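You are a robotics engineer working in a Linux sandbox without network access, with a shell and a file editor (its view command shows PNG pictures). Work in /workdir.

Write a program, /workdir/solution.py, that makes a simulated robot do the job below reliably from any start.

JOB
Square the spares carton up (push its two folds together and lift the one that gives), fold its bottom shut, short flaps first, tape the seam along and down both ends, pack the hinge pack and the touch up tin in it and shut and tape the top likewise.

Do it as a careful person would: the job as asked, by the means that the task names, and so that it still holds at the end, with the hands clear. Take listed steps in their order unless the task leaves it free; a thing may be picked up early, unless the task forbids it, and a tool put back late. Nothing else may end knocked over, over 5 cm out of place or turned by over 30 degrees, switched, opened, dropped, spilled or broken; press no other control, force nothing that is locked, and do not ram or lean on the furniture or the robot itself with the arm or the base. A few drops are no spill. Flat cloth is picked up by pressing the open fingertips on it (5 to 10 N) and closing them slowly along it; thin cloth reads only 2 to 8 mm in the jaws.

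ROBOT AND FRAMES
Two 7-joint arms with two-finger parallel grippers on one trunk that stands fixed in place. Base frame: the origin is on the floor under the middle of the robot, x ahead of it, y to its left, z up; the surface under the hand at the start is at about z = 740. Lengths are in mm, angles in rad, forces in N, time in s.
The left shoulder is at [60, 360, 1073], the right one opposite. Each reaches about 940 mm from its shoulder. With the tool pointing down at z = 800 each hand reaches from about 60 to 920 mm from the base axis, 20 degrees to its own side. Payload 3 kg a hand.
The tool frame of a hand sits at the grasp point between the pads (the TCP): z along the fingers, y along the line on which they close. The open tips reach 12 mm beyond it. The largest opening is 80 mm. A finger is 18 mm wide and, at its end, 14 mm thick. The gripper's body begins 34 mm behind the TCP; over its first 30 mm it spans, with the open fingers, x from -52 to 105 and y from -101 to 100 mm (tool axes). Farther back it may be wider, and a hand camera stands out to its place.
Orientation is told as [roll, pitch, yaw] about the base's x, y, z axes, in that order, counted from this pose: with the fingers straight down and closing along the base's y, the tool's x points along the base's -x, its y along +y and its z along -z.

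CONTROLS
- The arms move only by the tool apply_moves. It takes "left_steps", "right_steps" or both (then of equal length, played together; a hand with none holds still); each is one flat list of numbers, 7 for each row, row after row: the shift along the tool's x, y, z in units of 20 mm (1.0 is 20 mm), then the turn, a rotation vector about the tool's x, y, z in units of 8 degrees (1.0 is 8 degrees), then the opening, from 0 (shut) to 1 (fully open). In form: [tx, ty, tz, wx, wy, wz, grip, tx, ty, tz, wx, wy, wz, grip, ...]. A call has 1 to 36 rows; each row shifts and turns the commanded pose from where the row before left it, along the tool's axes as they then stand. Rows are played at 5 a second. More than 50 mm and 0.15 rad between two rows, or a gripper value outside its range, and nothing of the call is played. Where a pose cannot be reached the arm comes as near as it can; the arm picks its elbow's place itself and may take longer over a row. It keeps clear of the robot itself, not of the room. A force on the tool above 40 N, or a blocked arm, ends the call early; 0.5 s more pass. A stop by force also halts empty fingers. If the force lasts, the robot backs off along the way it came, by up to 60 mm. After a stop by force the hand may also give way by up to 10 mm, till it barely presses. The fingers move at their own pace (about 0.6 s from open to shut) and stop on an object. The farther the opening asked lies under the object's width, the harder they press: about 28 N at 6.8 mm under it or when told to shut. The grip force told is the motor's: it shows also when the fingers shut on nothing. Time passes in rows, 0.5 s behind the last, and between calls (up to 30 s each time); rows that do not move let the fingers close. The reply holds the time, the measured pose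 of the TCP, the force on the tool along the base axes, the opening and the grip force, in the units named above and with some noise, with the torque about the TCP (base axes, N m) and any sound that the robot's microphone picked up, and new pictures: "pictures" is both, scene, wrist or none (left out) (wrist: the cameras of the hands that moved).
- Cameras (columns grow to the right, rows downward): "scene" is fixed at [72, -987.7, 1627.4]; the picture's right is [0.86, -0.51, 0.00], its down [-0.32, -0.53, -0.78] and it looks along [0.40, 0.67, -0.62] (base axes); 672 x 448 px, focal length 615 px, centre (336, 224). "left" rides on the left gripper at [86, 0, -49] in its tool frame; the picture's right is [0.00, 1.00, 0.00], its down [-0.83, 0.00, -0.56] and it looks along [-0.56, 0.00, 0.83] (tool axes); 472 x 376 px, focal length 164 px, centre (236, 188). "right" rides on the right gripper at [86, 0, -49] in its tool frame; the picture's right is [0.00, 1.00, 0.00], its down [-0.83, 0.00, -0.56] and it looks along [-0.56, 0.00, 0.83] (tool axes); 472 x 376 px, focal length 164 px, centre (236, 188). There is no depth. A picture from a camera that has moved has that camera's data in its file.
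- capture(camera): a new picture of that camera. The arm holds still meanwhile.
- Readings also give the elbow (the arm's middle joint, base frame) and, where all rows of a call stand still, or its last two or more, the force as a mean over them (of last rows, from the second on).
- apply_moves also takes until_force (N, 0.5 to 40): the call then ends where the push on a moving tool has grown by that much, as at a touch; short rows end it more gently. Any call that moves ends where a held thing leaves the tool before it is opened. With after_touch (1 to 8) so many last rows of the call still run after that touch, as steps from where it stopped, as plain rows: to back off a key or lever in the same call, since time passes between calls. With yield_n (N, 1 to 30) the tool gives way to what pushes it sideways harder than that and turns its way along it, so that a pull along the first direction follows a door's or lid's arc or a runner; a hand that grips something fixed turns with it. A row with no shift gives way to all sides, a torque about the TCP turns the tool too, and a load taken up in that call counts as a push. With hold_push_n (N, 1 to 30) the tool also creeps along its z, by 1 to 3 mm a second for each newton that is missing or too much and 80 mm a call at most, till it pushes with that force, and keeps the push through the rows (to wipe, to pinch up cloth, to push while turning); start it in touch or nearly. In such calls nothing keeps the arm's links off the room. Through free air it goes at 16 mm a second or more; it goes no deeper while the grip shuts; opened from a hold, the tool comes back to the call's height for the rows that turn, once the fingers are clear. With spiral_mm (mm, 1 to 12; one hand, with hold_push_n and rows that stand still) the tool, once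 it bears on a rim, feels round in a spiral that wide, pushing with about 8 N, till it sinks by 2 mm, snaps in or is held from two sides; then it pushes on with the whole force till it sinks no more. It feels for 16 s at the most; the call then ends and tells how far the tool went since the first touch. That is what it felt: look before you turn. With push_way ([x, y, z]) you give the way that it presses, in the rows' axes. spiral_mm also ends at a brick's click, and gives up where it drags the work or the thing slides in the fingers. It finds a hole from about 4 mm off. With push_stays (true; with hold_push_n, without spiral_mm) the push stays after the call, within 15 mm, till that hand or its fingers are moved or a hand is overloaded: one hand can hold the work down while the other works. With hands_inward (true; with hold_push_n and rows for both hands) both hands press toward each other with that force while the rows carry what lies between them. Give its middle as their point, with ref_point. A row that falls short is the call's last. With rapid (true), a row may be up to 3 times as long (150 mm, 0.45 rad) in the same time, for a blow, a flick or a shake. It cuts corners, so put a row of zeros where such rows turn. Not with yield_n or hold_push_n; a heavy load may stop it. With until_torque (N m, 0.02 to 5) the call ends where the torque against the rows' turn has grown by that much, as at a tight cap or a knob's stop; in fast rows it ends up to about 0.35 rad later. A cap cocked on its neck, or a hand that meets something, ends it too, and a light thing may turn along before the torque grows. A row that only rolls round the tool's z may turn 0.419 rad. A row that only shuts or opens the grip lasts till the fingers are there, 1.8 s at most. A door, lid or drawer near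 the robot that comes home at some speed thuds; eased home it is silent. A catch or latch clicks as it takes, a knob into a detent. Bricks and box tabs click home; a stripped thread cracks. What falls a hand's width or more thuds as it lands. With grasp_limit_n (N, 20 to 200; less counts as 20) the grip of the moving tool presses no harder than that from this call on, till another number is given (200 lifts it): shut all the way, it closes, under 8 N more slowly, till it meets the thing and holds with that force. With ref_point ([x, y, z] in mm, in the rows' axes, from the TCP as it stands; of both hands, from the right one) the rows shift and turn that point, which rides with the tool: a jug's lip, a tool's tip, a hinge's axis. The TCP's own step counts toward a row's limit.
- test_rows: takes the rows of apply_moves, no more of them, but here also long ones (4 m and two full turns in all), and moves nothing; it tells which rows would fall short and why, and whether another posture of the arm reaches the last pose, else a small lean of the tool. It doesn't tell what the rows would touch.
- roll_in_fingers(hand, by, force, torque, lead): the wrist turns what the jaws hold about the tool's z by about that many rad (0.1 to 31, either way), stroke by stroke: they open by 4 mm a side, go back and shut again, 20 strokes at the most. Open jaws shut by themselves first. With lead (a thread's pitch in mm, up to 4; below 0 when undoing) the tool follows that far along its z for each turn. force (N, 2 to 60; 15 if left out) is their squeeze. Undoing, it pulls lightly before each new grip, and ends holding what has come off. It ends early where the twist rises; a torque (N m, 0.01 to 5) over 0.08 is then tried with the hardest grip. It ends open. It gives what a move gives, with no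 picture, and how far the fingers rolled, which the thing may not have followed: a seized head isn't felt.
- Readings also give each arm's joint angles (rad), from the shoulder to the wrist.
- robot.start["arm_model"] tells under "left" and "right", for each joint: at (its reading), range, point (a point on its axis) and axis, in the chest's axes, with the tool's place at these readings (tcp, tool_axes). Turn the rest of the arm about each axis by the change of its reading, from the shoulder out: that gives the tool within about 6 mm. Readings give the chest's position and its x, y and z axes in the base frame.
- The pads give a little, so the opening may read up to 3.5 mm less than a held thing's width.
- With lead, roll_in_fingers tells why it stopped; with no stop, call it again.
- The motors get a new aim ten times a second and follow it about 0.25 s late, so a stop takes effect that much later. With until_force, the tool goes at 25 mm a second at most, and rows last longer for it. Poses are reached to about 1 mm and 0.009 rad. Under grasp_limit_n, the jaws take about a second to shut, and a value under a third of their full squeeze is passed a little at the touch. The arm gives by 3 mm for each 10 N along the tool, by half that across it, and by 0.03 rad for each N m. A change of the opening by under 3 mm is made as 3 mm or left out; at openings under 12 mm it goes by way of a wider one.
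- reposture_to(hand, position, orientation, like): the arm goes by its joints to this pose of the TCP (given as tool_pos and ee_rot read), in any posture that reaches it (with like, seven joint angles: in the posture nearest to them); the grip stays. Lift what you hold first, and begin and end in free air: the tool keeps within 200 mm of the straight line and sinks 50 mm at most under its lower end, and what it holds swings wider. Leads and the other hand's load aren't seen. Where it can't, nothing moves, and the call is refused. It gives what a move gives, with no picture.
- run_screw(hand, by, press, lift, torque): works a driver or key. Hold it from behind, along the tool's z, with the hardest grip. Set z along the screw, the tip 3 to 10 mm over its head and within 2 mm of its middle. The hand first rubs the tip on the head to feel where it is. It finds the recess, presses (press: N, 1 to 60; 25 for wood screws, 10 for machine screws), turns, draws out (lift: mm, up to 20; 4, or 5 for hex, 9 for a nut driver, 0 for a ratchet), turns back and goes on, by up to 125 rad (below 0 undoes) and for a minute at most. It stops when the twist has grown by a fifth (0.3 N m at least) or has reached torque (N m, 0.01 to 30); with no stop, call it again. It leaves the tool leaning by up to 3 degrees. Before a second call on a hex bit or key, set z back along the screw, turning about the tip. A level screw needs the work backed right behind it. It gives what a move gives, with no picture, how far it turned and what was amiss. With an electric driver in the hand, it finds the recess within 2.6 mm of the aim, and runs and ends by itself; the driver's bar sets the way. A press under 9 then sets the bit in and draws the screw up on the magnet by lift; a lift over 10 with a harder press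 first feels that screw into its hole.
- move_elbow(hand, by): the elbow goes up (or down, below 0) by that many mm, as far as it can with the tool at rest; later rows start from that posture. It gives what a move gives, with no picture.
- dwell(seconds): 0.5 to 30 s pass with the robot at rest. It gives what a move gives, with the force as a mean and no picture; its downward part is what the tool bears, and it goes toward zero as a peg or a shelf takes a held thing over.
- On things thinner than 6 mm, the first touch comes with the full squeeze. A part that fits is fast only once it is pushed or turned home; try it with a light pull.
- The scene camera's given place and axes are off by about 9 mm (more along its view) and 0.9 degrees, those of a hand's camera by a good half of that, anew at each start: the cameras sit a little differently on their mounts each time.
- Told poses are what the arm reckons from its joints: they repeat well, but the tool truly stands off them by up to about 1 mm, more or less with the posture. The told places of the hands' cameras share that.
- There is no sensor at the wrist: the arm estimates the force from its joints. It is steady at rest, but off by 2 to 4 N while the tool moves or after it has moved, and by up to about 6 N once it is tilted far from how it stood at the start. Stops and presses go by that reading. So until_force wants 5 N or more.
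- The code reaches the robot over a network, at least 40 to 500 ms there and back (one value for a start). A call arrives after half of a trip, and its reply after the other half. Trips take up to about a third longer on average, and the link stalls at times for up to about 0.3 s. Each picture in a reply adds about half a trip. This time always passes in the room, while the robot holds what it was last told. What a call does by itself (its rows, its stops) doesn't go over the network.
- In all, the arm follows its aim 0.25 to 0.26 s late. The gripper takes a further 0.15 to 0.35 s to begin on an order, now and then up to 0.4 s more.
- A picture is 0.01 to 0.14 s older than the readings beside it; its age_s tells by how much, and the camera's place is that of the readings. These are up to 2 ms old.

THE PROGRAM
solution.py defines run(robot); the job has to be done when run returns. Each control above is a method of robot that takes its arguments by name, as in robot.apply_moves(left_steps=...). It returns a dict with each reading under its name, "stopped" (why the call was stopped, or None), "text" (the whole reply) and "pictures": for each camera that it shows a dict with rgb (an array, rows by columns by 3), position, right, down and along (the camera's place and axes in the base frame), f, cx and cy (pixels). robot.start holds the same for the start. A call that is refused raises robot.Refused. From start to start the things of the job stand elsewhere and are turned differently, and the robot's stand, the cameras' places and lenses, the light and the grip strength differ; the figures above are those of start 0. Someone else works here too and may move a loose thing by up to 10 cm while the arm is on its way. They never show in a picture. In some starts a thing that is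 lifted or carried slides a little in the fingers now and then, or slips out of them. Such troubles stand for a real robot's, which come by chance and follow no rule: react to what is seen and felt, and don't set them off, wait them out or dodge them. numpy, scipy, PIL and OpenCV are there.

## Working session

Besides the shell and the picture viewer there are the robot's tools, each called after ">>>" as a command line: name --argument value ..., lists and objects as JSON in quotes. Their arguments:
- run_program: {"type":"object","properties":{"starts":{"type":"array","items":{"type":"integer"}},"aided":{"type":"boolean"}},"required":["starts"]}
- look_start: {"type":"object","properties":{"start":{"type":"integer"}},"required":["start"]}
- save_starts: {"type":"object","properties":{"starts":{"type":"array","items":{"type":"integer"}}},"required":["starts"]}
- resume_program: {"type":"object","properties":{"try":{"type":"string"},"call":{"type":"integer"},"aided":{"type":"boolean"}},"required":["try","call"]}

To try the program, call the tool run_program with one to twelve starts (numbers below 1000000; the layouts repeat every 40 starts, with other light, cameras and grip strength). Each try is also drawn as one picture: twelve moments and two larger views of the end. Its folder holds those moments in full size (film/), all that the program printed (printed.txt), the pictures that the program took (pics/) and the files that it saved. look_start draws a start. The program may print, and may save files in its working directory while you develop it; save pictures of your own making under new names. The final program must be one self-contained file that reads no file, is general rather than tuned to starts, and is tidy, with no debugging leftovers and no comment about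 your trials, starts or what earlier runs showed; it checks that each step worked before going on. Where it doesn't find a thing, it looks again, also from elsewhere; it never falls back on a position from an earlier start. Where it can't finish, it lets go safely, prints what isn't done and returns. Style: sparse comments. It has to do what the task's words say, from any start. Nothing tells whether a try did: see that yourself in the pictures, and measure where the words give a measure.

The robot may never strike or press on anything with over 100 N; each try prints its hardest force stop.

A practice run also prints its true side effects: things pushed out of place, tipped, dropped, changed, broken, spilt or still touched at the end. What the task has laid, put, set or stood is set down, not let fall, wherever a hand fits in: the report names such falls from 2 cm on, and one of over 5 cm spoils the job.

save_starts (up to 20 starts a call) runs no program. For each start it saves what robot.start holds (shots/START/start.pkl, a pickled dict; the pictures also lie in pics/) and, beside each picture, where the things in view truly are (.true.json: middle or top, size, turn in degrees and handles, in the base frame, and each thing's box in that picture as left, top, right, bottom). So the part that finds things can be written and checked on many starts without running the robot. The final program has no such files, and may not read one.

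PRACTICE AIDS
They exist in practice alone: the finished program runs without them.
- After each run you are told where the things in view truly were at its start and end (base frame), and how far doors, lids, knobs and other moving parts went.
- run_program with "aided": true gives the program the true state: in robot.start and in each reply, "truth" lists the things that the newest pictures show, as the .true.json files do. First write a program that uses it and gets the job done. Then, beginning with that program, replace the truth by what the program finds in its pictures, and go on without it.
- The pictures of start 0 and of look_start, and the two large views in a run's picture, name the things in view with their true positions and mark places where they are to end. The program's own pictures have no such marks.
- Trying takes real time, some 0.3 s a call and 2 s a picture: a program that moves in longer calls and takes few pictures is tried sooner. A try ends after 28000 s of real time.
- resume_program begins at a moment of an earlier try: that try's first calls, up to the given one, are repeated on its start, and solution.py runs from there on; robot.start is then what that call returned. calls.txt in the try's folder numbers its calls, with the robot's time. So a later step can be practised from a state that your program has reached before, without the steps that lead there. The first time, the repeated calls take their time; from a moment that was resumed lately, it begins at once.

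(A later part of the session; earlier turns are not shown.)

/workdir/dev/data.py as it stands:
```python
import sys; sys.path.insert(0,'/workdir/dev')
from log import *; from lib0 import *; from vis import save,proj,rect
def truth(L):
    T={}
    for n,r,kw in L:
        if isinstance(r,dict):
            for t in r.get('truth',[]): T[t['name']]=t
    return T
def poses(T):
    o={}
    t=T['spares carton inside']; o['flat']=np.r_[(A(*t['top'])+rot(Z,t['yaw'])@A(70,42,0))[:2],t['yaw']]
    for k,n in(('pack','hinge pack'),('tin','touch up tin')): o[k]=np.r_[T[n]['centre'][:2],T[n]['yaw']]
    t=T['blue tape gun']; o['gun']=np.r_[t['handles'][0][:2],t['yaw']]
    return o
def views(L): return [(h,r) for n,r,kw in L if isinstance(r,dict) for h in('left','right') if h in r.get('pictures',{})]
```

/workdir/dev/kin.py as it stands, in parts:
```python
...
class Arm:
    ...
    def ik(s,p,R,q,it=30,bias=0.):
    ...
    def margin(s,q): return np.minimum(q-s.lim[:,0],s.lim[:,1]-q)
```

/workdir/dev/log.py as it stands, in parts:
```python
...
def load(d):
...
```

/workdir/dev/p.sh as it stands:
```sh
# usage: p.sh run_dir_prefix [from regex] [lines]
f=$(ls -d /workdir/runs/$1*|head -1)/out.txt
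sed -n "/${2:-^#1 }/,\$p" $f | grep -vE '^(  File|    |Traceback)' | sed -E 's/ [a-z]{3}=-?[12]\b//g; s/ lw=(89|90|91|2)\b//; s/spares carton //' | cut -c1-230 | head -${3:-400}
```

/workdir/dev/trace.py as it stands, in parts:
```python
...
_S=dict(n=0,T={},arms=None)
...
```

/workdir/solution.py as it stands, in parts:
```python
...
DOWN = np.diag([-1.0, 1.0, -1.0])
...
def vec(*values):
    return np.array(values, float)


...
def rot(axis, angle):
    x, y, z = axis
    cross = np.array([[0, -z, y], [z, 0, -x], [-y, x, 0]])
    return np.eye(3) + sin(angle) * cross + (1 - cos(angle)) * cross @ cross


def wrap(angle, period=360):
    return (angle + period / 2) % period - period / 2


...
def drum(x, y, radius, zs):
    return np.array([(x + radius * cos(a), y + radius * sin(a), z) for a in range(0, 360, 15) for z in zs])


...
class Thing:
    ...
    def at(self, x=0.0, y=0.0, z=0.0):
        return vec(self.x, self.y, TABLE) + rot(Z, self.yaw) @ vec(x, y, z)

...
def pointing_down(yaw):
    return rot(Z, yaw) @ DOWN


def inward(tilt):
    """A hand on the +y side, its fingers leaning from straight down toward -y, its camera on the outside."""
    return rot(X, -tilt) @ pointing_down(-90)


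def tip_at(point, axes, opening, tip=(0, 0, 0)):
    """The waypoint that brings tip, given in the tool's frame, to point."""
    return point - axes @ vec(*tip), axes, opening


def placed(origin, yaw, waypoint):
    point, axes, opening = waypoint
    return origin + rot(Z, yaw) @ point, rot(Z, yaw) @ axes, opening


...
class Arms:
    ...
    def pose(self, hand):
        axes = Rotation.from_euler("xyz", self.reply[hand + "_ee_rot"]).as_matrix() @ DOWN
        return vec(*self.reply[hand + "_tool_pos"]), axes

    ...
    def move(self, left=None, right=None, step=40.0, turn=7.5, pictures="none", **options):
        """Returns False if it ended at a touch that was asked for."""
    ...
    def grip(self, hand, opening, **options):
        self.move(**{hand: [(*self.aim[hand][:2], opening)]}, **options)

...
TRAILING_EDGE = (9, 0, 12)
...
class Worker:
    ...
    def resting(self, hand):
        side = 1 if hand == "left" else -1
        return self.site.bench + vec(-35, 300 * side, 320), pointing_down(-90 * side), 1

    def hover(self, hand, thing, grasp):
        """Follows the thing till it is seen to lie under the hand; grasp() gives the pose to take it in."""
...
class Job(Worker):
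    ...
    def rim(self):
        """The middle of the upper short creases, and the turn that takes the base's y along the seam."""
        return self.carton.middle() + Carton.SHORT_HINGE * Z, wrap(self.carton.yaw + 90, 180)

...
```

View /workdir/v/a.png

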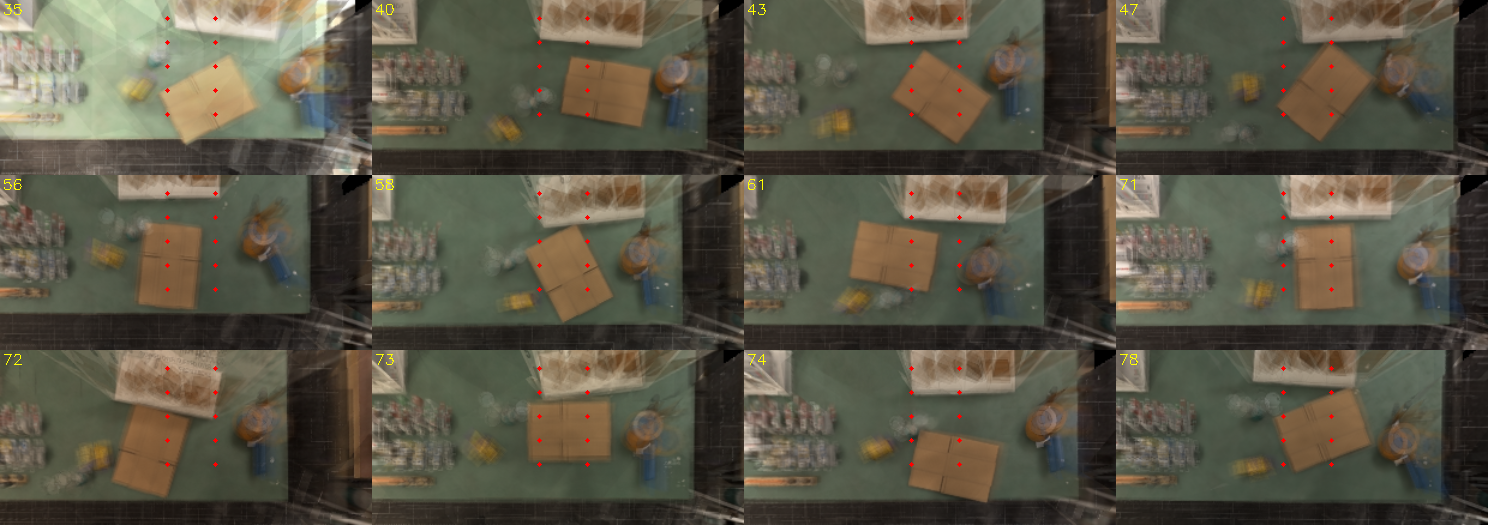

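```bash
cd /workdir
cat > dev/x1.py <<'E'

def _gun():
    t=_S['T'].get('blue tape gun'); a=_S['arms']
    if not t: return
    p,R=a.pose('right'); G=R@DOWN
    h=G.T@(vec(*t['handles'][0])-p); c=G.T@(vec(*t['centre'])-vec(*t['handles'][0]))
    print('      GUN grip at',-h,'pry %.1f droop %.1f'%(np.degrees(np.arctan2(c[1],c[0]))-11.2,-np.degrees(np.arctan2(c[2],c[0]))),'T',(G.T@vec(*a.reply['right_ft_torque'])*1000).round(),a.reply['right_grasp_force'])
def tape(self,end):
    arms,carton,gun=self.arms,self.carton,self.gun; _S['arms']=arms
    arms.move(right=[self.resting("right")])
    self.hover("right", gun, lambda: (gun.at(50,0,27), pointing_down(wrap(gun.yaw))))
    GR=vec(60,0,28)
    def raised(share,up=0,o=0):
        turn=rot(Z,gun.yaw)@rot(Y,40*share)@rot(X,90*share)
        pivot=vec(235,-33.5,0)
        low=((drum(0,0,12,[0]))@turn.T)[:,2].min()
        return gun.at(*pivot)+turn@(GR-pivot)+(up-low)*Z,turn@DOWN,o
    def mv(*a,**k): arms.move(*a,**k); _gun()
    arms.move(right=[raised(0,50,.7)],step=25)
    arms.move(right=[raised(0,0,.7)],step=5,until_force=12)
    arms.grip("right",0,grasp_limit_n=200); _gun()
    for s in(0,.25,.5,.75): mv(right=[raised(s+d) for d in np.linspace(.05,.25,5)])
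    mv(right=[raised(1,150)],step=15,pictures='both')
    top, yaw = self.rim()[0] + 5.75 * Z, wrap(carton.yaw, 180)
    def roller(ahead, up, pitch, aside=0):
        g = rot(Y, pitch) @ rot(X, 90)
        return placed(top, yaw, (vec(ahead, aside, up) - g @ (self.ROLLER - GR), g @ DOWN, 0))
    def on_flaps(up, opening=1.0):
        return placed(top, yaw, tip_at(vec(-75, 0, up), rot(Z, 90) @ inward(30), opening, TRAILING_EDGE))
    arms.move(left=[on_flaps(80)])
    arms.move(left=[on_flaps(-3)], step=6)
    arms.move(left=[on_flaps(-7, 0.6)], step=2)
    mv(right=[roller(120, 70, 60, -200), roller(135, 40, 100), roller(130, -48, 100)])
    mv(right=[roller(118, -48, 100)]*3,left=[on_flaps(-7, 0.6)]*3,pictures='both')
    for ahead in range(112,70,-3):
        mv(right=[roller(ahead, -48, 100)]*3, step=3)
        if "rip" in arms.heard: break
    for up in range(-42,1,6): mv(right=[roller(ahead-2, up, 100)], step=3)
    mv(right=[arms.aim['right']]*2,left=[arms.aim['left']]*2,pictures='both')
    raise KeyError
Job.tape=tape
E
cat > dev/bx.sh <<'E'
# usage: bx.sh experiment.py run
cd /workdir
src=$( [ -n "$2" ] && ls -d /workdir/runs/$2* )
cat src/*.py dev/trace.py $1 > solution.py; echo "_SRC='$src/log.pkl'" >> solution.py; cat dev/rec.py >> solution.py
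python3 -c "import ast;ast.parse(open('solution.py').read())"
E
sh dev/bx.sh dev/x1.py 041_start40; grep -n '^ *8[3-7]' runs/041_start40/calls.txt | cut -c1-120
```

```text
83:83 222.7 s apply_moves
84:84 224.6 s apply_moves
85:85 226.3 s apply_moves
86:86 229.9 s apply_moves
87:87 231.9 s apply_moves
```

>>> resume_program --try "041_start40" --call 86 --aided true

```text
start 40: the program ran to its end; ended at 245 s after 7 calls; force stops 0; side effects: spares gun is still touched; picture: runs/042_start40/film.png
truly, at the start (base frame, mm): spares carton middle [704.0, -206.0, 742.0], turned -100.0 degrees; hinge pack middle [542.0, 132.0, 760.0], turned 125.0 degrees; spares carton inside top [663.0, -199.0, 813.0], turned -100.0 degrees; touch up tin middle [648.0, 19.0, 769.0], turned -95.0 degrees; circuit breaker middle [635.0, 325.0, 778.0], turned -90.0 degrees; circuit breaker middle [635.0, 375.0, 778.0], turned -90.0 degrees; circuit breaker middle [765.0, 340.0, 778.0], turned -90.0 degrees; thumb screw middle [535.0, 410.0, 758.0], turned -90.0 degrees; fault current switch middle [635.0, 440.0, 778.0], turned -90.0 degrees; circuit breaker middle [765.0, 390.0, 778.0], turned -90.0 degrees; spares carton back bottom flap middle [597.0, -329.0, 751.0], turned to 0.0 degrees (shut 90.0, open 0.0); circuit breaker middle [765.0, 440.0, 778.0], turned -90.0 degrees; spares carton back wall middle [680.0, -344.0, 751.0], turned to 178.0 degrees (shut 90.0, open 0.0); spares carton front bottom flap middle [622.0, -192.0, 742.0], turned to 0.0 degrees (shut 90.0, open 0.0); spares carton left bottom flap middle [631.0, -163.0, 748.0], turned to 0.0 degrees (shut 90.0, open 0.0); spares carton back top flap middle [762.0, -359.0, 751.0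], turned to 0.0 degrees (shut 90.0, open 0.0)
truly, at the end (base frame, mm): spares carton middle [595.0, -100.0, 859.0], turned 0.0 degrees; hinge pack middle [524.0, 266.0, 760.0], turned -90.0 degrees; spares carton inside top [595.0, -29.0, 901.0], turned 0.0 degrees; touch up tin middle [746.0, 222.0, 769.0], turned -160.0 degrees; blue tape gun middle [735.0, -602.0, 874.0], turned -8.0 degrees; spares carton back bottom flap middle [595.0, 20.0, 934.0], turned to 40.5 degrees (shut 90.0, open 0.0); spares carton left bottom flap middle [529.0, -29.0, 906.0], turned to 85.7 degrees (shut 90.0, open 0.0); spares carton right bottom flap middle [662.0, -28.0, 906.0], turned to 85.7 degrees (shut 90.0, open 0.0); spares carton front bottom flap middle [595.0, -77.0, 934.0], turned to 40.5 degrees (shut 90.0, open 0.0); spares carton back wall middle [595.0, 43.0, 859.0], turned to 90.1 degrees (shut 90.0, open 0.0); spares carton left wall middle [493.0, -29.0, 859.0], turned to 89.9 degrees (shut 90.0, open 0.0); spares carton back top flap middle [595.0, 43.0, 775.0], turned to 0.6 degrees (shut 90.0, open 0.0); spares carton left top flap middle [493.0, -29.0, 779.0], turned to 0.0 degrees (shut 90.0, open 0.0); spares carton front top flap middle [595.0, -100.0, 775.0], turned to 0.5 degrees (shut 90.0, open 0.0); circuit breaker middle [635.0, 325.0, 778.0], turned -90.0 degrees; circuit breaker middle [635.0, 375.0, 778.0], turned -90.0 degrees
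truly, parts that move: spares carton back bottom flap turns from 90 (shut) to 0 (open) degrees: 0 at the start, -0.1 to 89.8 on the way, 40.5 at the end; spares carton back wall turns from 90 (shut) to 0 (open) degrees: 178 at the start, 77.6 to 178 on the way, 90.1 at the end; spares carton front bottom flap turns from 90 (shut) to 0 (open) degrees: 0 at the start, 0 to 90 on the way, 40.5 at the end; spares carton left bottom flap turns from 90 (shut) to 0 (open) degrees: 0 at the start, 0 to 93.9 on the way, 85.7 at the end; spares carton back top flap turns from 90 (shut) to 0 (open) degrees: 0 at the start, -1.9 to 0.6 on the way, 0.6 at the end; spares carton left wall turns from 90 (shut) to 0 (open) degrees: 2 at the start, 2 to 102.4 on the way, 89.9 at the end; spares carton left top flap turns from 90 (shut) to 0 (open) degrees: 0 at the start, 0 to 0 on the way, 0 at the end; spares carton front top flap turns from 90 (shut) to 0 (open) degrees: 0 at the start, 0 to 2.5 on the way, 0.5 at the end
CRASH
```

```bash
cd /workdir; sed -i "s/grep -vE '^(  File|    |Traceback)'/grep -vE '^(  File|    [^ ]|    +[~^]|Traceback)'/" dev/p.sh; sh dev/p.sh 042 '^#86' 50
```

```text
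#86 hover:647 t230 R[657 -549 898] F[2 -0 -1] bbf=40 fbf=40 lbf=86 rbf=86 
   SEE tape gun q0.56 [ 604.1 -540.4   -9.4] {} err [ 0.1 -1.4 -0.4]
#87 tape:1138 t235 R[665 -551 818] F[0 -0 0] bbf=40 fbf=40 lbf=86 
#88 tape:1139 t238 R[666 -552 769] F[0 -0 0] bbf=40 fbf=40 lbf=86 
#89 tape:1140 t239 R[666 -552 769] F[1 -0 -0] w22.1 bbf=40 fbf=40 lbf=86 
      GUN grip at [62.6 -1.4 -0.3] pry -0.6 droop -0.1 T [ 163.   -3. -190.] 20.0
#90 mv:1137 t241 R[672 -566 814] F[1 -1 -5] w22.1 bbf=40 fbf=40 lbf=86 
      GUN grip at [62.1 -0.9 -1.4] pry -0.4 droop 1.4 T [ -43.  322. -282.] 19.8
#91 mv:1137 t242 R[685 -584 850] F[1 -1 -4] w22.1 bbf=40 fbf=40 lbf=86 
      GUN grip at [62.3 -1.2 -0.4] pry -0.9 droop 1.0 T [  40.  186. -345.] 20.4
#92 mv:1137 t244 R[700 -604 875] F[1 -0 -6] w22.1 bbf=40 fbf=40 lbf=86 
      GUN grip at [61.9 -0.7 -1.2] pry -1.1 droop 1.3 T [ 186.  293. -272.] 19.9
#93 mv:1137 t245 R[699 -604 876] F[1 -0 -5] w22.1 bbf=40 fbf=40 lbf=86 right hand out of reach, approached as far as the arm can: row 1 (row 1: the arm is stretched; short by 7.0 mm and 0.087 rad)
tape: a pose was out of reach
<run_path>.Trouble: a pose was out of reach
```

```bash
cd /workdir; cat > /tmp/ik2.py <<'E'
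exec(open('/workdir/dev/t.py').read())
from kin import Arm
arm=Arm('right'); L=load('runs/041_start40'); q0=vec(*L[88][1]['right_joint angles'])
GR=vec(60,0,28); pivot=vec(235,-33.5,0)
for yw,ph,ro in((-25,35,60),(-25,25,60),(-20,20,60),(-15,18,55),(-30,25,70)):
  o=''
  for x,y,yaw in((680,-448,25),(643,-542,36),(620,-579,10),(604,-539,-9),(552,-328,10),(680,-580,0),(680,-580,30)):
    q=q0;E=0;M=9
    for s in np.linspace(0,1,15):
        T=rot(Z,yaw+(yw-yaw)*s)@rot(Y,ph*s)@rot(X,ro*s)
        q,e=arm.ik(vec(x,y,740)+rot(Z,yaw)@pivot+T@(GR-pivot),T@DOWN,q); E=max(E,e*300); m=arm.margin(q)
    o+=f' | {E:3.0f} j{m.argmin()+1} {m.min():.2f}'
  print(yw,ph,ro,o)
E
python3 /tmp/ik2.py
```

```text
-25 35 60  |   0 j2 0.75 |   0 j2 0.88 |   0 j2 0.67 |   0 j2 0.68 |   0 j2 1.10 |  30 j2 0.15 |   0 j2 0.64
-25 25 60  |   0 j2 0.83 |   0 j2 0.95 |   0 j2 0.78 |   0 j2 0.80 |   0 j4 1.05 |   0 j2 0.42 |   0 j2 0.76
-20 20 60  |   0 j2 0.82 |   0 j2 0.93 |   0 j2 0.77 |   0 j2 0.78 |   0 j4 1.04 |   0 j2 0.39 |   0 j2 0.75
-15 18 55  |   0 j2 0.81 |   0 j2 0.92 |   0 j2 0.75 |   0 j2 0.76 |   0 j4 1.06 |   7 j2 0.17 |   0 j2 0.72
-30 25 70  |   0 j2 0.84 |   0 j2 0.95 |   0 j2 0.81 |   0 j2 0.82 |   0 j4 0.98 |   0 j2 0.55 |   0 j2 0.79
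```

```bash
cd /workdir; sed -i 's/turn=rot(Z,gun.yaw)@rot(Y,40\*share)@rot(X,90\*share)/turn=rot(Z,wrap(gun.yaw)*(1-share)-25*share)@rot(Y,25*share)@rot(X,60*share)/' dev/x1.py; sh dev/bx.sh dev/x1.py 041_start40
```

```text
(no output)
```

>>> resume_program --try "041_start40" --call 86 --aided true

```text
start 40: the program ran to its end; ended at 288 s after 36 calls; force stops 0; side effects: spares carton back bottom is still touched; spares carton front bottom is still touched; spares gun is still touched; picture: runs/043_start40/film.png
truly, at the start (base frame, mm): spares carton middle [704.0, -206.0, 742.0], turned -100.0 degrees; hinge pack middle [542.0, 132.0, 760.0], turned 125.0 degrees; spares carton inside top [663.0, -199.0, 813.0], turned -100.0 degrees; touch up tin middle [648.0, 19.0, 769.0], turned -95.0 degrees; circuit breaker middle [635.0, 325.0, 778.0], turned -90.0 degrees; circuit breaker middle [635.0, 375.0, 778.0], turned -90.0 degrees; circuit breaker middle [765.0, 340.0, 778.0], turned -90.0 degrees; thumb screw middle [535.0, 410.0, 758.0], turned -90.0 degrees; fault current switch middle [635.0, 440.0, 778.0], turned -90.0 degrees; circuit breaker middle [765.0, 390.0, 778.0], turned -90.0 degrees; spares carton back bottom flap middle [597.0, -329.0, 751.0], turned to 0.0 degrees (shut 90.0, open 0.0); circuit breaker middle [765.0, 440.0, 778.0], turned -90.0 degrees; spares carton back wall middle [680.0, -344.0, 751.0], turned to 178.0 degrees (shut 90.0, open 0.0); spares carton front bottom flap middle [622.0, -192.0, 742.0], turned to 0.0 degrees (shut 90.0, open 0.0); spares carton left bottom flap middle [631.0, -163.0, 748.0], turned to 0.0 degrees (shut 90.0, open 0.0); spares carton back top flap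 middle [762.0, -359.0, 751.0], turned to 0.0 degrees (shut 90.0, open 0.0)
truly, at the end (base frame, mm): spares carton middle [595.0, -103.0, 859.0], turned 0.0 degrees; hinge pack middle [524.0, 266.0, 760.0], turned -90.0 degrees; spares carton inside top [595.0, -31.0, 901.0], turned 0.0 degrees; touch up tin middle [746.0, 222.0, 769.0], turned -160.0 degrees; spares carton left bottom flap middle [529.0, -31.0, 903.0], turned to 90.0 degrees (shut 90.0, open 0.0); blue tape gun middle [752.0, -29.0, 1043.0], turned 4.0 degrees; spares carton left wall middle [493.0, -32.0, 859.0], turned to 89.8 degrees (shut 90.0, open 0.0); spares carton front bottom flap middle [595.0, -67.0, 907.0], turned to 90.3 degrees (shut 90.0, open 0.0); spares carton back bottom flap middle [595.0, 5.0, 907.0], turned to 90.3 degrees (shut 90.0, open 0.0); spares carton back wall middle [595.0, 41.0, 859.0], turned to 90.2 degrees (shut 90.0, open 0.0); spares carton right bottom flap middle [661.0, -31.0, 903.0], turned to 90.0 degrees (shut 90.0, open 0.0); spares carton left top flap middle [493.0, -32.0, 779.0], turned to 0.0 degrees (shut 90.0, open 0.0); spares carton back top flap middle [595.0, 41.0, 775.0], turned to -0.1 degrees (shut 90.0, open 0.0); spares carton right wall middle [697.0, -30.0, 859.0], turned to 89.8 degrees (shut 90.0, open 0.0); spares carton leaflet middle [989.0, -221.0, 873.0], turned -95.0 degrees; circuit breaker middle [635.0, 325.0, 778.0], turned -90.0 degrees
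truly, parts that move: spares carton back bottom flap turns from 90 (shut) to 0 (open) degrees: 0 at the start, 0 to 90.3 on the way, 90.3 at the end; spares carton back wall turns from 90 (shut) to 0 (open) degrees: 178 at the start, 90.1 to 178 on the way, 90.2 at the end; spares carton front bottom flap turns from 90 (shut) to 0 (open) degrees: 0 at the start, 0 to 90.3 on the way, 90.3 at the end; spares carton left bottom flap turns from 90 (shut) to 0 (open) degrees: 0 at the start, 0 to 90 on the way, 90 at the end; spares carton back top flap turns from 90 (shut) to 0 (open) degrees: 0 at the start, -0.1 to 0.6 on the way, -0.1 at the end; spares carton right bottom flap turns from 90 (shut) to 0 (open) degrees: 85.7 at the start, 85.7 to 90 on the way, 90 at the end; spares carton left wall turns from 90 (shut) to 0 (open) degrees: 89.9 at the start, 89.8 to 89.9 on the way, 89.8 at the end; spares carton left top flap turns from 90 (shut) to 0 (open) degrees: 0 at the start, 0 to 0 on the way, 0 at the end
CRASH
```

```bash
cd /workdir; sh dev/p.sh 043 '^#89' 80 | sed -E 's/ (bbf|fbf|lbf|rbf)=(90|40|86)//g'
```

```text
#89 tape:1140 t239 R[665 -551 768] F[-0 -1 -0] w22.1 
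      GUN grip at [62.4 -1.2 -0.6] pry -0.6 droop -0.1 T [  19.  -48. -250.] 20.0
#90 mv:1137 t241 R[673 -549 799] F[2 -2 -4] w22.1 
      GUN grip at [61.9 -1.5  0.3] pry -0.9 droop -0.2 T [  25.  517. -226.] 19.8
#91 mv:1137 t242 R[682 -551 826] F[1 0 -4] w22.1 
      GUN grip at [62.4 -0.9  0.4] pry -0.6 droop -0.4 T [-106.  276. -281.] 20.4
#92 mv:1137 t244 R[692 -554 848] F[1 -1 -5] w22.1 
      GUN grip at [62.5 -0.5  0.8] pry -0.2 droop -0.3 T [  30.  220. -234.] 19.9
#93 mv:1137 t246 R[702 -561 865] F[2 0 -5] w22.1 
      GUN grip at [62.7 -0.9  0.3] pry -1.3 droop 0.1 T [  20.  201. -307.] 20.0
#94 mv:1137 t248 R[702 -560 1015] F[1 -1 -5] w22.1 
      GUN grip at [62.4  0.2  0.4] pry -0.5 droop 0.4 T [  88.  167. -382.] 20.3
#95 tape:1149 t252 L[521 -31 1003] F[-1 2 2] 
#96 tape:1150 t255 L[521 -32 928] F[1 -1 16] bbf=84 fbf=81 lbf=89 rbf=89 
#97 tape:1151 t256 L[521 -32 924] F[-1 1 16] 
#98 mv:1137 t260 L[521 -32 924] F[-2 1 18] R[791 -29 1027] F[2 -1 -4] w22.1 
      GUN grip at [62.   1.   0.6] pry -0.7 droop 0.1 T [ -64.   71. -210.] 20.2
#99 mv:1137 t262 L[521 -32 924] F[-2 0 18] R[780 -29 1026] F[2 -0 -4] w22.1 
      GUN grip at [62.3  0.5  0.8] pry -0.7 droop 0.1 T [ -78.   99. -159.] 20.0
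#100 mv:1137 t263 L[521 -32 924] F[-2 1 18] R[774 -29 1027] F[2 0 -5] w22.1 
      GUN grip at [61.6  1.   0.3] pry -0.2 droop 0.1 T [-134.  130. -159.] 19.6
#101 mv:1137 t264 L[521 -32 924] F[-2 1 18] R[772 -29 1027] F[5 -1 -4] w22.1 
      GUN grip at [62.6  0.4  1.1] pry -0.9 droop -0.5 T [-109.   53.  380.] 19.9
#102 mv:1137 t266 L[521 -32 924] F[-2 1 18] R[768 -30 1027] F[6 -0 -6] w22.2 
      GUN grip at [62.4  1.9  0.6] pry 0.3 droop 0.0 T [-108.  235.  441.] 19.9
#103 mv:1137 t267 L[521 -32 924] F[-2 1 18] R[765 -29 1028] F[6 -1 -5] w22.5 
      GUN grip at [61.7  2.8  1.1] pry 1.3 droop -0.5 T [-179.  113.  490.] 20.2
#104 mv:1137 t268 L[521 -32 924] F[-2 1 18] R[762 -29 1027] F[6 -1 -5] w22.8 
      GUN grip at [61.8  3.6  0.2] pry 1.8 droop 0.1 T [-63. 151. 450.] 19.9
#105 mv:1137 t269 L[521 -32 924] F[-2 1 18] R[760 -30 1027] F[5 -0 -4] w23.1 
      GUN grip at [61.1  5.   0.5] pry 3.1 droop 0.0 T [  7. 152. 510.] 20.0
#106 mv:1137 t270 L[521 -32 924] F[-2 1 18] R[756 -29 1027] F[5 0 -5] w23.6 
      GUN grip at [61.   6.6  0.3] pry 4.3 droop 0.0 T [-72.  79. 550.] 20.5
#107 mv:1137 t272 L[521 -32 924] F[-2 0 18] R[753 -29 1027] F[5 0 -6] w23.8 
      GUN grip at [61.3  6.9  0.9] pry 4.9 droop -0.5 T [-104.  216.  461.] 20.2
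#108 mv:1137 t273 L[521 -33 924] F[-2 0 18] R[750 -30 1027] F[6 0 -4] w24.1 
      GUN grip at [60.5  8.2  0.7] pry 6.6 droop 0.1 T [-77. 180. 500.] 20.3
#109 mv:1137 t274 L[521 -33 924] F[-2 0 18] R[747 -30 1027] F[5 -0 -6] w24.4 
      GUN grip at [60.4  9.2  0.6] pry 7.2 droop 0.1 T [ -3. 222. 500.] 19.8
#110 mv:1137 t275 L[521 -33 924] F[-2 0 18] R[744 -30 1027] F[6 -1 -5] w24.8 
      GUN grip at [60.2  9.7  0.7] pry 7.7 droop 0.1 T [-96. 238. 520.] 20.3
#111 mv:1137 t277 L[521 -33 924] F[-2 0 18] R[742 -30 1027] F[6 -0 -6] w25.2 
      GUN grip at [59.6 10.9  0.7] pry 9.0 droop 0.1 T [-62. 213. 490.] 20.0
#112 mv:1137 t278 L[521 -33 924] F[-2 0 18] R[739 -30 1028] F[6 -1 -4] w25.5 
      GUN grip at [59.4 12.   0.6] pry 9.6 droop 0.1 T [-73. 151. 600.] 19.9
#113 mv:1137 t279 L[521 -33 924] F[-2 0 18] R[735 -30 1027] F[6 0 -5] w25.9 
      GUN grip at [58.4 12.3  0.7] pry 10.8 droop 0.1 T [ -8. 130. 650.] 19.7
#114 mv:1137 t280 L[521 -33 924] F[-2 1 18] R[734 -30 1034] F[6 0 -6] w26.1 
      GUN grip at [57.9 13.6  0.4] pry 11.4 droop 0.1 T [-224.  228.  671.] 20.6
#115 mv:1137 t281 L[521 -33 924] F[-2 1 18] R[733 -30 1039] F[6 -1 -6] w26.2 heard: rip
      GUN grip at [58.3 13.2  0.6] pry 11.4 droop 0.1 T [-27. 187. 630.] 20.2
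#116 mv:1137 t282 L[521 -33 924] F[-2 1 18] R[733 -30 1046] F[5 -0 -6] w26.2 
      GUN grip at [57.8 13.6 -0. ] pry 11.9 droop 0.7 T [  1. 139. 621.] 19.9
#117 mv:1137 t283 L[521 -33 924] F[-2 1 18] R[734 -30 1051] F[6 0 -6] w26.2 heard: rip
      GUN grip at [58.3 13.6  0.7] pry 11.5 droop 0.1 T [-101.  206.  481.] 19.6
#118 mv:1137 t284 L[521 -33 924] F[-2 1 18] R[734 -30 1058] F[6 -1 -5] w26.2 
      GUN grip at [57.8 13.7 -0.3] pry 11.5 droop 0.8 T [-128.  182.  601.] 20.5
#119 mv:1137 t285 L[521 -33 924] F[-2 1 18] R[734 -30 1064] F[5 -1 -6] w26.2 
      GUN grip at [58.  13.6 -0.3] pry 11.5 droop 0.8 T [ 71. 202. 510.] 20.4
#120 mv:1137 t286 L[521 -33 924] F[-2 0 18] R[734 -30 1070] F[6 -1 -5] w26.2 heard: rip
      GUN grip at [58.5 13.7 -0.4] pry 11.4 droop 0.7 T [-119.   61.  620.] 19.9
#121 mv:1137 t287 L[521 -33 924] F[-2 0 18] R[734 -30 1076] F[6 -0 -6] w26.2 
      GUN grip at [58.1 13.5  0.7] pry 11.5 droop 0.1 T [ 42. 127. 550.] 20.0
#122 mv:1137 t288 L[521 -33 924] F[-2 0 18] R[734 -30 1076] F[6 -1 -6] w26.2 
      GUN grip at [57.7 13.5  0.7] pry 11.5 droop 0.1 T [ 17.  93. 500.] 20.3
KeyError
```

```bash
cd /workdir
python3 - <<'E'
s=open('/workdir/dev/x1.py').read()
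a=s.index("    mv(right=[roller(120, 70")
s=s[:a].replace('''    def roller(ahead, up, pitch, aside=0):
        g = rot(Y, pitch) @ rot(X, 90)
        return placed(top, yaw, (vec(ahead, aside, up) - g @ (self.ROLLER - GR), g @ DOWN, 0))''','''    def roller(ahead, up, pitch, aside=0,twist=0):
        g = rot(Y, pitch) @ rot(X, 90)
        return placed(top, yaw, (vec(ahead, aside, up) - g @ (self.ROLLER - GR), rot(Y,twist)@g @ DOWN, 0))''')+'''    mv(right=[roller(120, 70, 60, -200), roller(135, 40, 100), roller(130, -48, 100)])
    mv(right=[roller(118, -48, 100)]*3,left=[on_flaps(-7, 0.6)]*3,pictures='both')
    GR[0]=62.4
    def on_side(up, ahead=-20, aside=55):
        return placed(top, yaw, tip_at(vec(ahead, aside, up), inward(35), 1, TRAILING_EDGE))
    def lay(poses,most):
        press=0
        for pose in poses:
            arms.heard.clear()
            mv(right=[pose(press)],step=5)
            while 'rip' not in arms.heard and press<most:
                press+=1; mv(right=[pose(press)],step=5)
            print('   PIECE',press)
        return press
    p=lay([lambda k,z=z:roller(114.3,z,100,0,k*1.2) for z in(-42,-25,-8)],14)
    mv(right=[roller(114.3,0,100,0,p*1.2)],step=5)
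    mv(right=[roller(114.3,0,100)],turn=2)
    mv(right=[roller(114,10,100),roller(105,15,90),roller(91,15,79)],step=5)
    p=lay([lambda k,x=x:roller(x,10-k*.7,79) for x in(91,68,45)],10)
    mv(right=[roller(40,10-p*.7,90)],step=5)
    arms.move(left=[on_flaps(60, 0.6)], step=10)
    arms.move(left=[on_side(90, -130, 160), on_side(40)])
    arms.move(left=[on_side(-7)], step=6)
    p=lay([lambda k,x=x:roller(x,10-(p+k)*.7,np.interp(x,(-91,23),(60,79))) for x in(23,0,-23,-45,-68,-91)],8)
    mv(right=[roller(-101,13,55),roller(-118,10,30),roller(-118,-8,20)],step=8)
    p=lay([lambda k,z=z:roller(-114+k,z,20,0,-k*.5) for z in(-8,-25,-42)],14)
    mv(right=[arms.aim['right']]*2,left=[arms.aim['left']]*2,pictures='both')
    for pitch in (35,43, 47, 51, 55):
        mv(right=[roller(-112, -58, pitch)], step=5)
        if "snap" in arms.heard: break
    raise KeyError
Job.tape=tape
'''
open('/workdir/dev/x2.py','w').write(s)
E
sh dev/bx.sh dev/x2.py 043
```

```text
(no output)
```

>>> resume_program --try "043_start40" --call 99 --aided true

```text
start 40: the program ran to its end; ended at 342 s after 55 calls; force stops 0; side effects: spares carton back bottom is still touched; spares gun is still touched; picture: runs/044_start40/film.png
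truly, at the start (base frame, mm): spares carton middle [704.0, -206.0, 742.0], turned -100.0 degrees; hinge pack middle [542.0, 132.0, 760.0], turned 125.0 degrees; spares carton inside top [663.0, -199.0, 813.0], turned -100.0 degrees; touch up tin middle [648.0, 19.0, 769.0], turned -95.0 degrees; circuit breaker middle [635.0, 325.0, 778.0], turned -90.0 degrees; circuit breaker middle [635.0, 375.0, 778.0], turned -90.0 degrees; circuit breaker middle [765.0, 340.0, 778.0], turned -90.0 degrees; thumb screw middle [535.0, 410.0, 758.0], turned -90.0 degrees; fault current switch middle [635.0, 440.0, 778.0], turned -90.0 degrees; circuit breaker middle [765.0, 390.0, 778.0], turned -90.0 degrees; spares carton back bottom flap middle [597.0, -329.0, 751.0], turned to 0.0 degrees (shut 90.0, open 0.0); circuit breaker middle [765.0, 440.0, 778.0], turned -90.0 degrees; spares carton back wall middle [680.0, -344.0, 751.0], turned to 178.0 degrees (shut 90.0, open 0.0); spares carton front bottom flap middle [622.0, -192.0, 742.0], turned to 0.0 degrees (shut 90.0, open 0.0); spares carton left bottom flap middle [631.0, -163.0, 748.0], turned to 0.0 degrees (shut 90.0, open 0.0); spares carton back top flap middle [762.0, -359.0, 751.0], turned to 0.0 degrees (shut 90.0, open 0.0)
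truly, at the end (base frame, mm): spares carton middle [597.0, -102.0, 859.0], turned 1.0 degrees; hinge pack middle [524.0, 266.0, 760.0], turned -90.0 degrees; spares carton inside top [596.0, -31.0, 901.0], turned 1.0 degrees; touch up tin middle [746.0, 222.0, 769.0], turned -160.0 degrees; spares carton back bottom flap middle [596.0, 6.0, 907.0], turned to 90.3 degrees (shut 90.0, open 0.0); blue tape gun middle [434.0, -30.0, 992.0], turned 4.0 degrees; spares carton back wall middle [596.0, 41.0, 859.0], turned to 90.3 degrees (shut 90.0, open 0.0); spares carton left bottom flap middle [530.0, -31.0, 903.0], turned to 90.0 degrees (shut 90.0, open 0.0); spares carton front bottom flap middle [597.0, -67.0, 907.0], turned to 90.3 degrees (shut 90.0, open 0.0); spares carton right bottom flap middle [663.0, -30.0, 903.0], turned to 90.0 degrees (shut 90.0, open 0.0); spares carton left wall middle [495.0, -31.0, 859.0], turned to 89.7 degrees (shut 90.0, open 0.0); spares carton back top flap middle [596.0, 41.0, 775.0], turned to 0.4 degrees (shut 90.0, open 0.0); spares carton left top flap middle [495.0, -31.0, 779.0], turned to 0.0 degrees (shut 90.0, open 0.0); circuit breaker middle [635.0, 375.0, 778.0], turned -90.0 degrees; circuit breaker middle [765.0, 340.0, 778.0], turned -90.0 degrees; thumb screw middle [535.0, 410.0, 758.0], turned -90.0 degrees
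truly, parts that move: spares carton back bottom flap turns from 90 (shut) to 0 (open) degrees: 0 at the start, 0 to 90.4 on the way, 90.3 at the end; spares carton back wall turns from 90 (shut) to 0 (open) degrees: 178 at the start, 90.1 to 178 on the way, 90.3 at the end; spares carton front bottom flap turns from 90 (shut) to 0 (open) degrees: 0 at the start, 0 to 90.4 on the way, 90.3 at the end; spares carton left bottom flap turns from 90 (shut) to 0 (open) degrees: 0 at the start, 0 to 90 on the way, 90 at the end; spares carton back top flap turns from 90 (shut) to 0 (open) degrees: 0 at the start, -0.1 to 0.6 on the way, 0.4 at the end; spares carton right bottom flap turns from 90 (shut) to 0 (open) degrees: 85.7 at the start, 85.7 to 90.1 on the way, 90 at the end; spares carton left wall turns from 90 (shut) to 0 (open) degrees: 89.9 at the start, 89.7 to 89.9 on the way, 89.7 at the end; spares carton left top flap turns from 90 (shut) to 0 (open) degrees: 0 at the start, 0 to 0 on the way, 0 at the end
CRASH
```

```bash
cd /workdir; sh dev/p.sh 044 '^#100' 180 | sed -E 's/ (bbf|fbf|lbf|rbf)=(90|40|86)//g; s/mv:[0-9]+ t[0-9]+ L[^F]*//; s/ +GUN grip at.*pry/ pry/' | tr -d '\n' | sed 's/#/\n#/g' | tr -s ' '
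```

```text
#100 F[-1 0 18] R[776 -29 1030] F[1 0 -4] w22.1 pry -0.7 droop -0.5 T [ -35. 86. -100.] 20.2
#101 F[-2 1 18] R[776 -29 1030] F[3 -0 -4] w22.1 pry -0.6 droop -0.1 T [ -3. 70. 100.] 20.2
#102 F[-2 0 18] R[777 -30 1031] F[4 -1 -4] w22.1 pry 0.1 droop 0.2 T [-12. 68. 400.] 20.6
#103 F[-2 1 18] R[777 -30 1031] F[4 -1 -4] w22.3 pry 1.1 droop -0.0 T [ 97. 73. 480.] 20.6
#104 F[-2 0 18] R[777 -30 1030] F[4 -1 -4] w22.8 pry 2.6 droop 0.1 T [-21. -38. 540.] 20.4
#105 F[-2 1 18] R[777 -30 1030] F[5 -0 -3] w23.2 heard: rip pry 3.1 droop 0.3 T [-37. 31. 520.] 19.9 PIECE 5
#106 F[-2 1 18] R[777 -30 1047] F[4 0 -6] w23.2 pry 3.8 droop 0.3 T [-53. 130. 460.] 19.9
#107 F[-2 1 18] R[776 -30 1047] F[5 -1 -5] w23.6 pry 4.7 droop 0.1 T [ -4. 166. 570.] 20.1
#108 F[-2 0 17] R[777 -30 1047] F[4 -0 -5] w24.0 heard: rip pry 6.1 droop 0.2 T [ 47. 189. 511.] 20.3 PIECE 7
#109 F[-2 1 18] R[776 -30 1064] F[4 0 -6] w24.1 pry 5.4 droop 0.1 T [ 36. 157. 540.] 20.1
#110 F[-2 1 18] R[776 -30 1064] F[4 -0 -5] w24.4 heard: rip pry 7.1 droop 0.2 T [ 49. 237. 360.] 19.9 PIECE 8
#111 F[-2 0 18] R[776 -29 1073] F[4 -0 -4] w24.4 pry 6.8 droop -0.3 T [-106. 37. 341.] 20.2
#112 F[-2 0 18] R[776 -29 1072] F[2 0 -4] w22.1 pry -0.5 droop 0.5 T [-29. -5. -80.] 20.2
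#113 F[-2 1 19] R[689 -30 1099] F[2 0 -2] w22.1 heard: rip pry -1.3 droop 0.0 T [ 16. 293. -88.] 20.0
#114 F[-1 0 18] R[689 -29 1099] F[1 -1 9] w22.1 pry -0.4 droop 0.7 T [ -27. 129. -249.] 20.1
#115 F[-1 0 18] R[689 -29 1099] F[1 -1 8] w22.1 pry -0.9 droop 0.6 T [ -6. 186. -229.] 20.5
#116 F[-1 0 18] R[690 -29 1099] F[1 -1 10] w22.1 pry -0.5 droop 0.7 T [ -11. 106. -329.] 19.4
#117 F[-1 0 17] R[689 -29 1099] F[0 -2 12] w22.1 pry -0.4 droop 0.6 T [ 11. 61. -320.] 20.3
#118 F[-1 1 18] R[689 -29 1099] F[0 -2 12] w22.1 pry -0.5 droop 0.6 T [ 1. 63. -320.] 19.8
#119 F[-1 0 17] R[689 -29 1099] F[0 -1 14] w22.1 pry -0.5 droop 0.6 T [ 5. 83. -359.] 19.7
#120 F[-1 1 17] R[689 -29 1099] F[1 -2 16] w22.1 pry -0.6 droop -0.0 T [ 7. 92. -269.] 19.7
#121 F[-1 1 17] R[689 -29 1099] F[1 -1 16] w22.1 pry -0.6 droop 0.5 T [ -14. 87. -289.] 20.0
#122 F[-0 0 17] R[689 -29 1099] F[1 -2 18] w22.1 pry -0.6 droop -0.3 T [ -33. 192. -249.] 19.7
#123 F[-0 1 17] R[690 -29 1099] F[1 -2 20] w22.1 pry -1.3 droop -0.3 T [ -34. 183. -289.] 20.3
#124 F[-0 0 17] R[690 -29 1099] F[1 -2 20] w22.1 pry -1.3 droop -0.3 T [ -52. 196. -299.] 20.1 PIECE 10
#125 F[-0 0 17] R[667 -29 1095] F[3 -0 13] w23.6 pry 4.1 droop 0.3 T [-14. 318. 461.] 19.5 PIECE 10
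#126 F[-0 0 17] R[644 -30 1094] F[3 -1 13] w24.1 heard: rip pry 5.7 droop -0.2 T [ 12. 148. 621.] 20.0 PIECE 10
#127 F[-2 1 18] R[672 -29 1089] F[3 -1 8] w22.9 heard: rip pry -3.7 droop -0.1 T [ -69. -116. -521.] 19.6
#128 tape:1172 t300 L[521 -31 984] F[-1 -0 -1] R[672 -29 1089] F[3 -1 8] w22.8 
#129 tape:1173 t304 L[573 24 964] F[-2 1 4] R[672 -29 1088] F[2 0 8] w22.9 
#130 tape:1174 t306 L[573 24 924] F[-8 1 20] 
#131 F[-8 1 20] R[622 -29 1094] F[-0 -1 12] w22.2 pry -1.8 droop -0.4 T [ 149. 241. -437.] 19.8
#132 F[-8 0 19] R[622 -29 1094] F[-0 -1 12] w22.2 pry -1.8 droop -0.4 T [ 145. 221. -417.] 19.6
#133 F[-7 0 19] R[621 -29 1093] F[0 -1 14] w22.2 pry -1.9 droop -0.4 T [ 80. 253. -348.] 20.1
#134 F[-7 0 19] R[621 -29 1093] F[0 -1 17] w22.2 pry -1.9 droop -0.4 T [ 85. 222. -428.] 20.0
#135 F[-7 0 19] R[622 -29 1094] F[0 -1 19] w22.2 pry -1.9 droop -0.4 T [ 56. 177. -428.] 20.1
#136 F[-7 0 19] R[622 -29 1094] F[0 -1 19] w22.2 pry -1.9 droop -0.4 T [ 46. 178. -428.] 19.9
#137 F[-7 0 19] R[622 -29 1093] F[-0 -1 21] w22.3 pry -2.0 droop -0.4 T [ 83. 161. -358.] 19.9
#138 F[-7 0 19] R[622 -29 1093] F[0 -1 21] w22.2 pry -2.7 droop -0.4 T [ 68. 82. -339.] 19.6
#139 F[-7 0 19] R[622 -29 1092] F[0 -2 22] w22.3 pry -2.2 droop -0.4 T [ 93. 56. -289.] 20.7 PIECE 8
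#140 F[-6 0 19] R[588 -30 1092] F[4 -1 22] w22.2 heard: rip pry -1.7 droop 0.7 T [-132. -173. 429.] 19.4 PIECE 8
#141 F[-7 1 19] R[554 -30 1090] F[4 -2 20] w22.3 heard: rip pry 0.4 droop 2.8 T [-280. -254. 1049.] 19.7 PIECE 8
#142 F[-8 1 20] R[520 -30 1085] F[4 -1 12] w23.6 heard: rip pry 4.9 droop 3.9 T [ -71. 73. 1161.] 19.5 PIECE 8
#143 F[-7 1 20] R[486 -30 1081] F[0 -1 12] w23.7 heard: rip pry 6.0 droop 3.7 T [-145. -87. 799.] 19.8 PIECE 8
#144 F[-8 0 20] R[452 -31 1076] F[3 0 5] w23.7 heard: rip pry 6.0 droop 3.7 T [ 12. 223. 801.] 20.1 PIECE 8
#145 F[-8 0 20] R[330 -32 991] F[2 -0 -5] w22.1 heard: rip pry -0.7 droop 2.9 T [ 72. 155. -209.] 20.2
#146 F[-8 -0 20] R[332 -31 991] F[-2 -0 -4] w22.1 heard: rip pry -0.8 droop 2.7 T [ 9. 16. -600.] 20.0 PIECE 0
#147 F[-7 -0 20] R[333 -32 974] F[-1 -0 -4] w22.1 pry -1.3 droop 2.7 T [ -71. 200. -649.] 19.7
#148 F[-6 -1 20] R[334 -32 973] F[-3 -1 -4] w22.2 heard: rip pry -1.3 droop 2.7 T [ 124. 26. -699.] 19.9 PIECE 1
#149 F[-7 -0 20] R[334 -32 957] F[-2 -1 -4] w22.3 heard: rip pry -2.0 droop 2.7 T [ 45. 123. -599.] 19.8 PIECE 1
#150 F[-6 -0 20] R[334 -32 956] F[-2 -1 -4] w22.3 pry -2.0 droop 2.7 T [ 58. 117. -629.] 19.8
#151 F[-6 -0 20] R[365 -32 976] F[-0 -0 -4] w22.6 pry -3.3 droop 2.2 T [ -1. -12. -370.] 20.3
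#152 F[-7 -0 20] R[384 -31 992] F[2 0 -5] w22.6 pry -3.0 droop 2.1 T [ -11. 58. -290.] 20.2
#153 F[-6 -0 20] R[394 -31 999] F[-0 -1 -5] w22.6 pry -2.6 droop 2.2 T [ 212. 66. -419.] 20.4
#154 F[-6 -0 19] R[403 -31 1006] F[-4 -0 -2] w22.6 heard: snap pry -3.0 droop 2.2 T [ 52. 64. -560.] 20.0KeyError
```

```bash
cd /workdir; cat > dev/rips.py <<'E'
exec(open('/workdir/dev/t.py').read())
for d in sys.argv[1:]:
  L=load(glob.glob('runs/'+d+'*')[0]); last=None; print(d); T={}
  for k,(n,r,kw) in enumerate(L):
    if not isinstance(r,dict): continue
    T.update({t['name']:t for t in r.get('truth',[])})
    g=T.get('blue tape gun'); c=T.get('spares carton inside')
    if not g or 'right_tool_pos' not in r: continue
    p=vec(*r['right_tool_pos']); G=Rotation.from_euler('xyz',r['right_ee_rot']).as_matrix()
    w=r['right_gripper_width']
    if not 20<w<35: continue
    h=vec(*g['handles'][0]); cc=G.T@(vec(*g['centre'])-h); a=np.degrees(np.arctan2(cc[1],cc[0]))-10.6
    ro=h+G@rot(Z,a)@vec(235,-33.5,0)-vec(*c['top'][:2],908.75)
    s=re.findall('heard: (.*)',r['text'])
    if s: print(k,last[::2].round(),ro[::2].round(),s)
    last=ro
E
python3 dev/rips.py 044 040_start36; sh dev/p.sh 040_start36 'tape:' 22 | sed -E 's/ (bbf|fbf|lbf|rbf)=(90|40|86)//g; s/L\[[^F]*//'
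```

```text
044
105 [116. -43.] [114. -42.] ['rip']
108 [116. -26.] [116. -27.] ['rip']
110 [113.  -9.] [116. -10.] ['rip']
113 [116.  -3.] [91. 12.] ['rip']
126 [90. 11.] [73. 11.] ['rip']
127 [73. 11.] [33. 12.] ['rip']
140 [21. 12.] [ 4. 12.] ['rip']
141 [ 4. 12.] [-9. 11.] ['rip']
142 [-9. 11.] [-19.  12.] ['rip']
143 [-19.  12.] [-41.  11.] ['rip']
144 [-41.  11.] [-65.  12.] ['rip']
145 [-65.  12.] [-116.   -9.] ['rip']
146 [-116.   -9.] [-116.  -11.] ['rip']
148 [-116.  -29.] [-115.  -28.] ['rip']
149 [-115.  -28.] [-116.  -46.] ['rip']
154 [-115.  -61.] [-119.  -61.] ['snap']
040_start36
```

```bash
cd /workdir; python3 - <<'E'
s=open('/workdir/dev/x2.py').read()
a=s.index("    p=lay([lambda k,z=z:roller(114.3")
s=s[:a]+'''    mv(right=[roller(114.3,-66,100)],step=5)
    for z in range(-66,1,3): mv(right=[roller(114.3,z,100,0,13)],step=5,turn=2)
    mv(right=[roller(114.3,0,100)],turn=2)
    mv(right=[roller(116,12,100),roller(110,18,90),roller(102,18,82)],step=5)
    for x in range(102,30,-3): mv(right=[roller(x,11,82)],step=5)
    arms.move(left=[on_flaps(60, 0.6)], step=10)
    arms.move(left=[on_side(90, -130, 160), on_side(40)])
    arms.move(left=[on_side(-7)], step=6)
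    for x in range(30,-103,-3): mv(right=[roller(x,11,np.interp(x,(-100,0),(72,82)))],step=5)
    mv(right=[roller(-101,18,70),roller(-120,14,30),roller(-120,0,20)],step=8)
    for z in range(0,-67,-3): mv(right=[roller(-111,z,20,0,-1.5)],step=5)
    for pitch in (35,43, 47, 51, 55):
        mv(right=[roller(-112, -58, pitch)], step=5)
        if "snap" in arms.heard: break
    arms.move(right=[roller(-140, -55, 47), roller(-140, 60, 47)], step=15)
    arms.move(left=[on_side(60)], step=10)
    arms.move(right=[roller(-40, 60, 47, -300)])
    arms.move(left=[(top+vec(-60,0,110),pointing_down(0),1)]*2,pictures='both')
    arms.move(left=[(top+vec(0,60,130),pointing_down(-90),1)]*2,pictures='both')
    arms.move(left=[(top+vec(110,20,90),pointing_down(-170),1)]*2,pictures='both')
    raise KeyError
Job.tape=tape
'''
open('/workdir/dev/x3.py','w').write(s)
E
sh dev/bx.sh dev/x3.py 043
```

```text
(no output)
```

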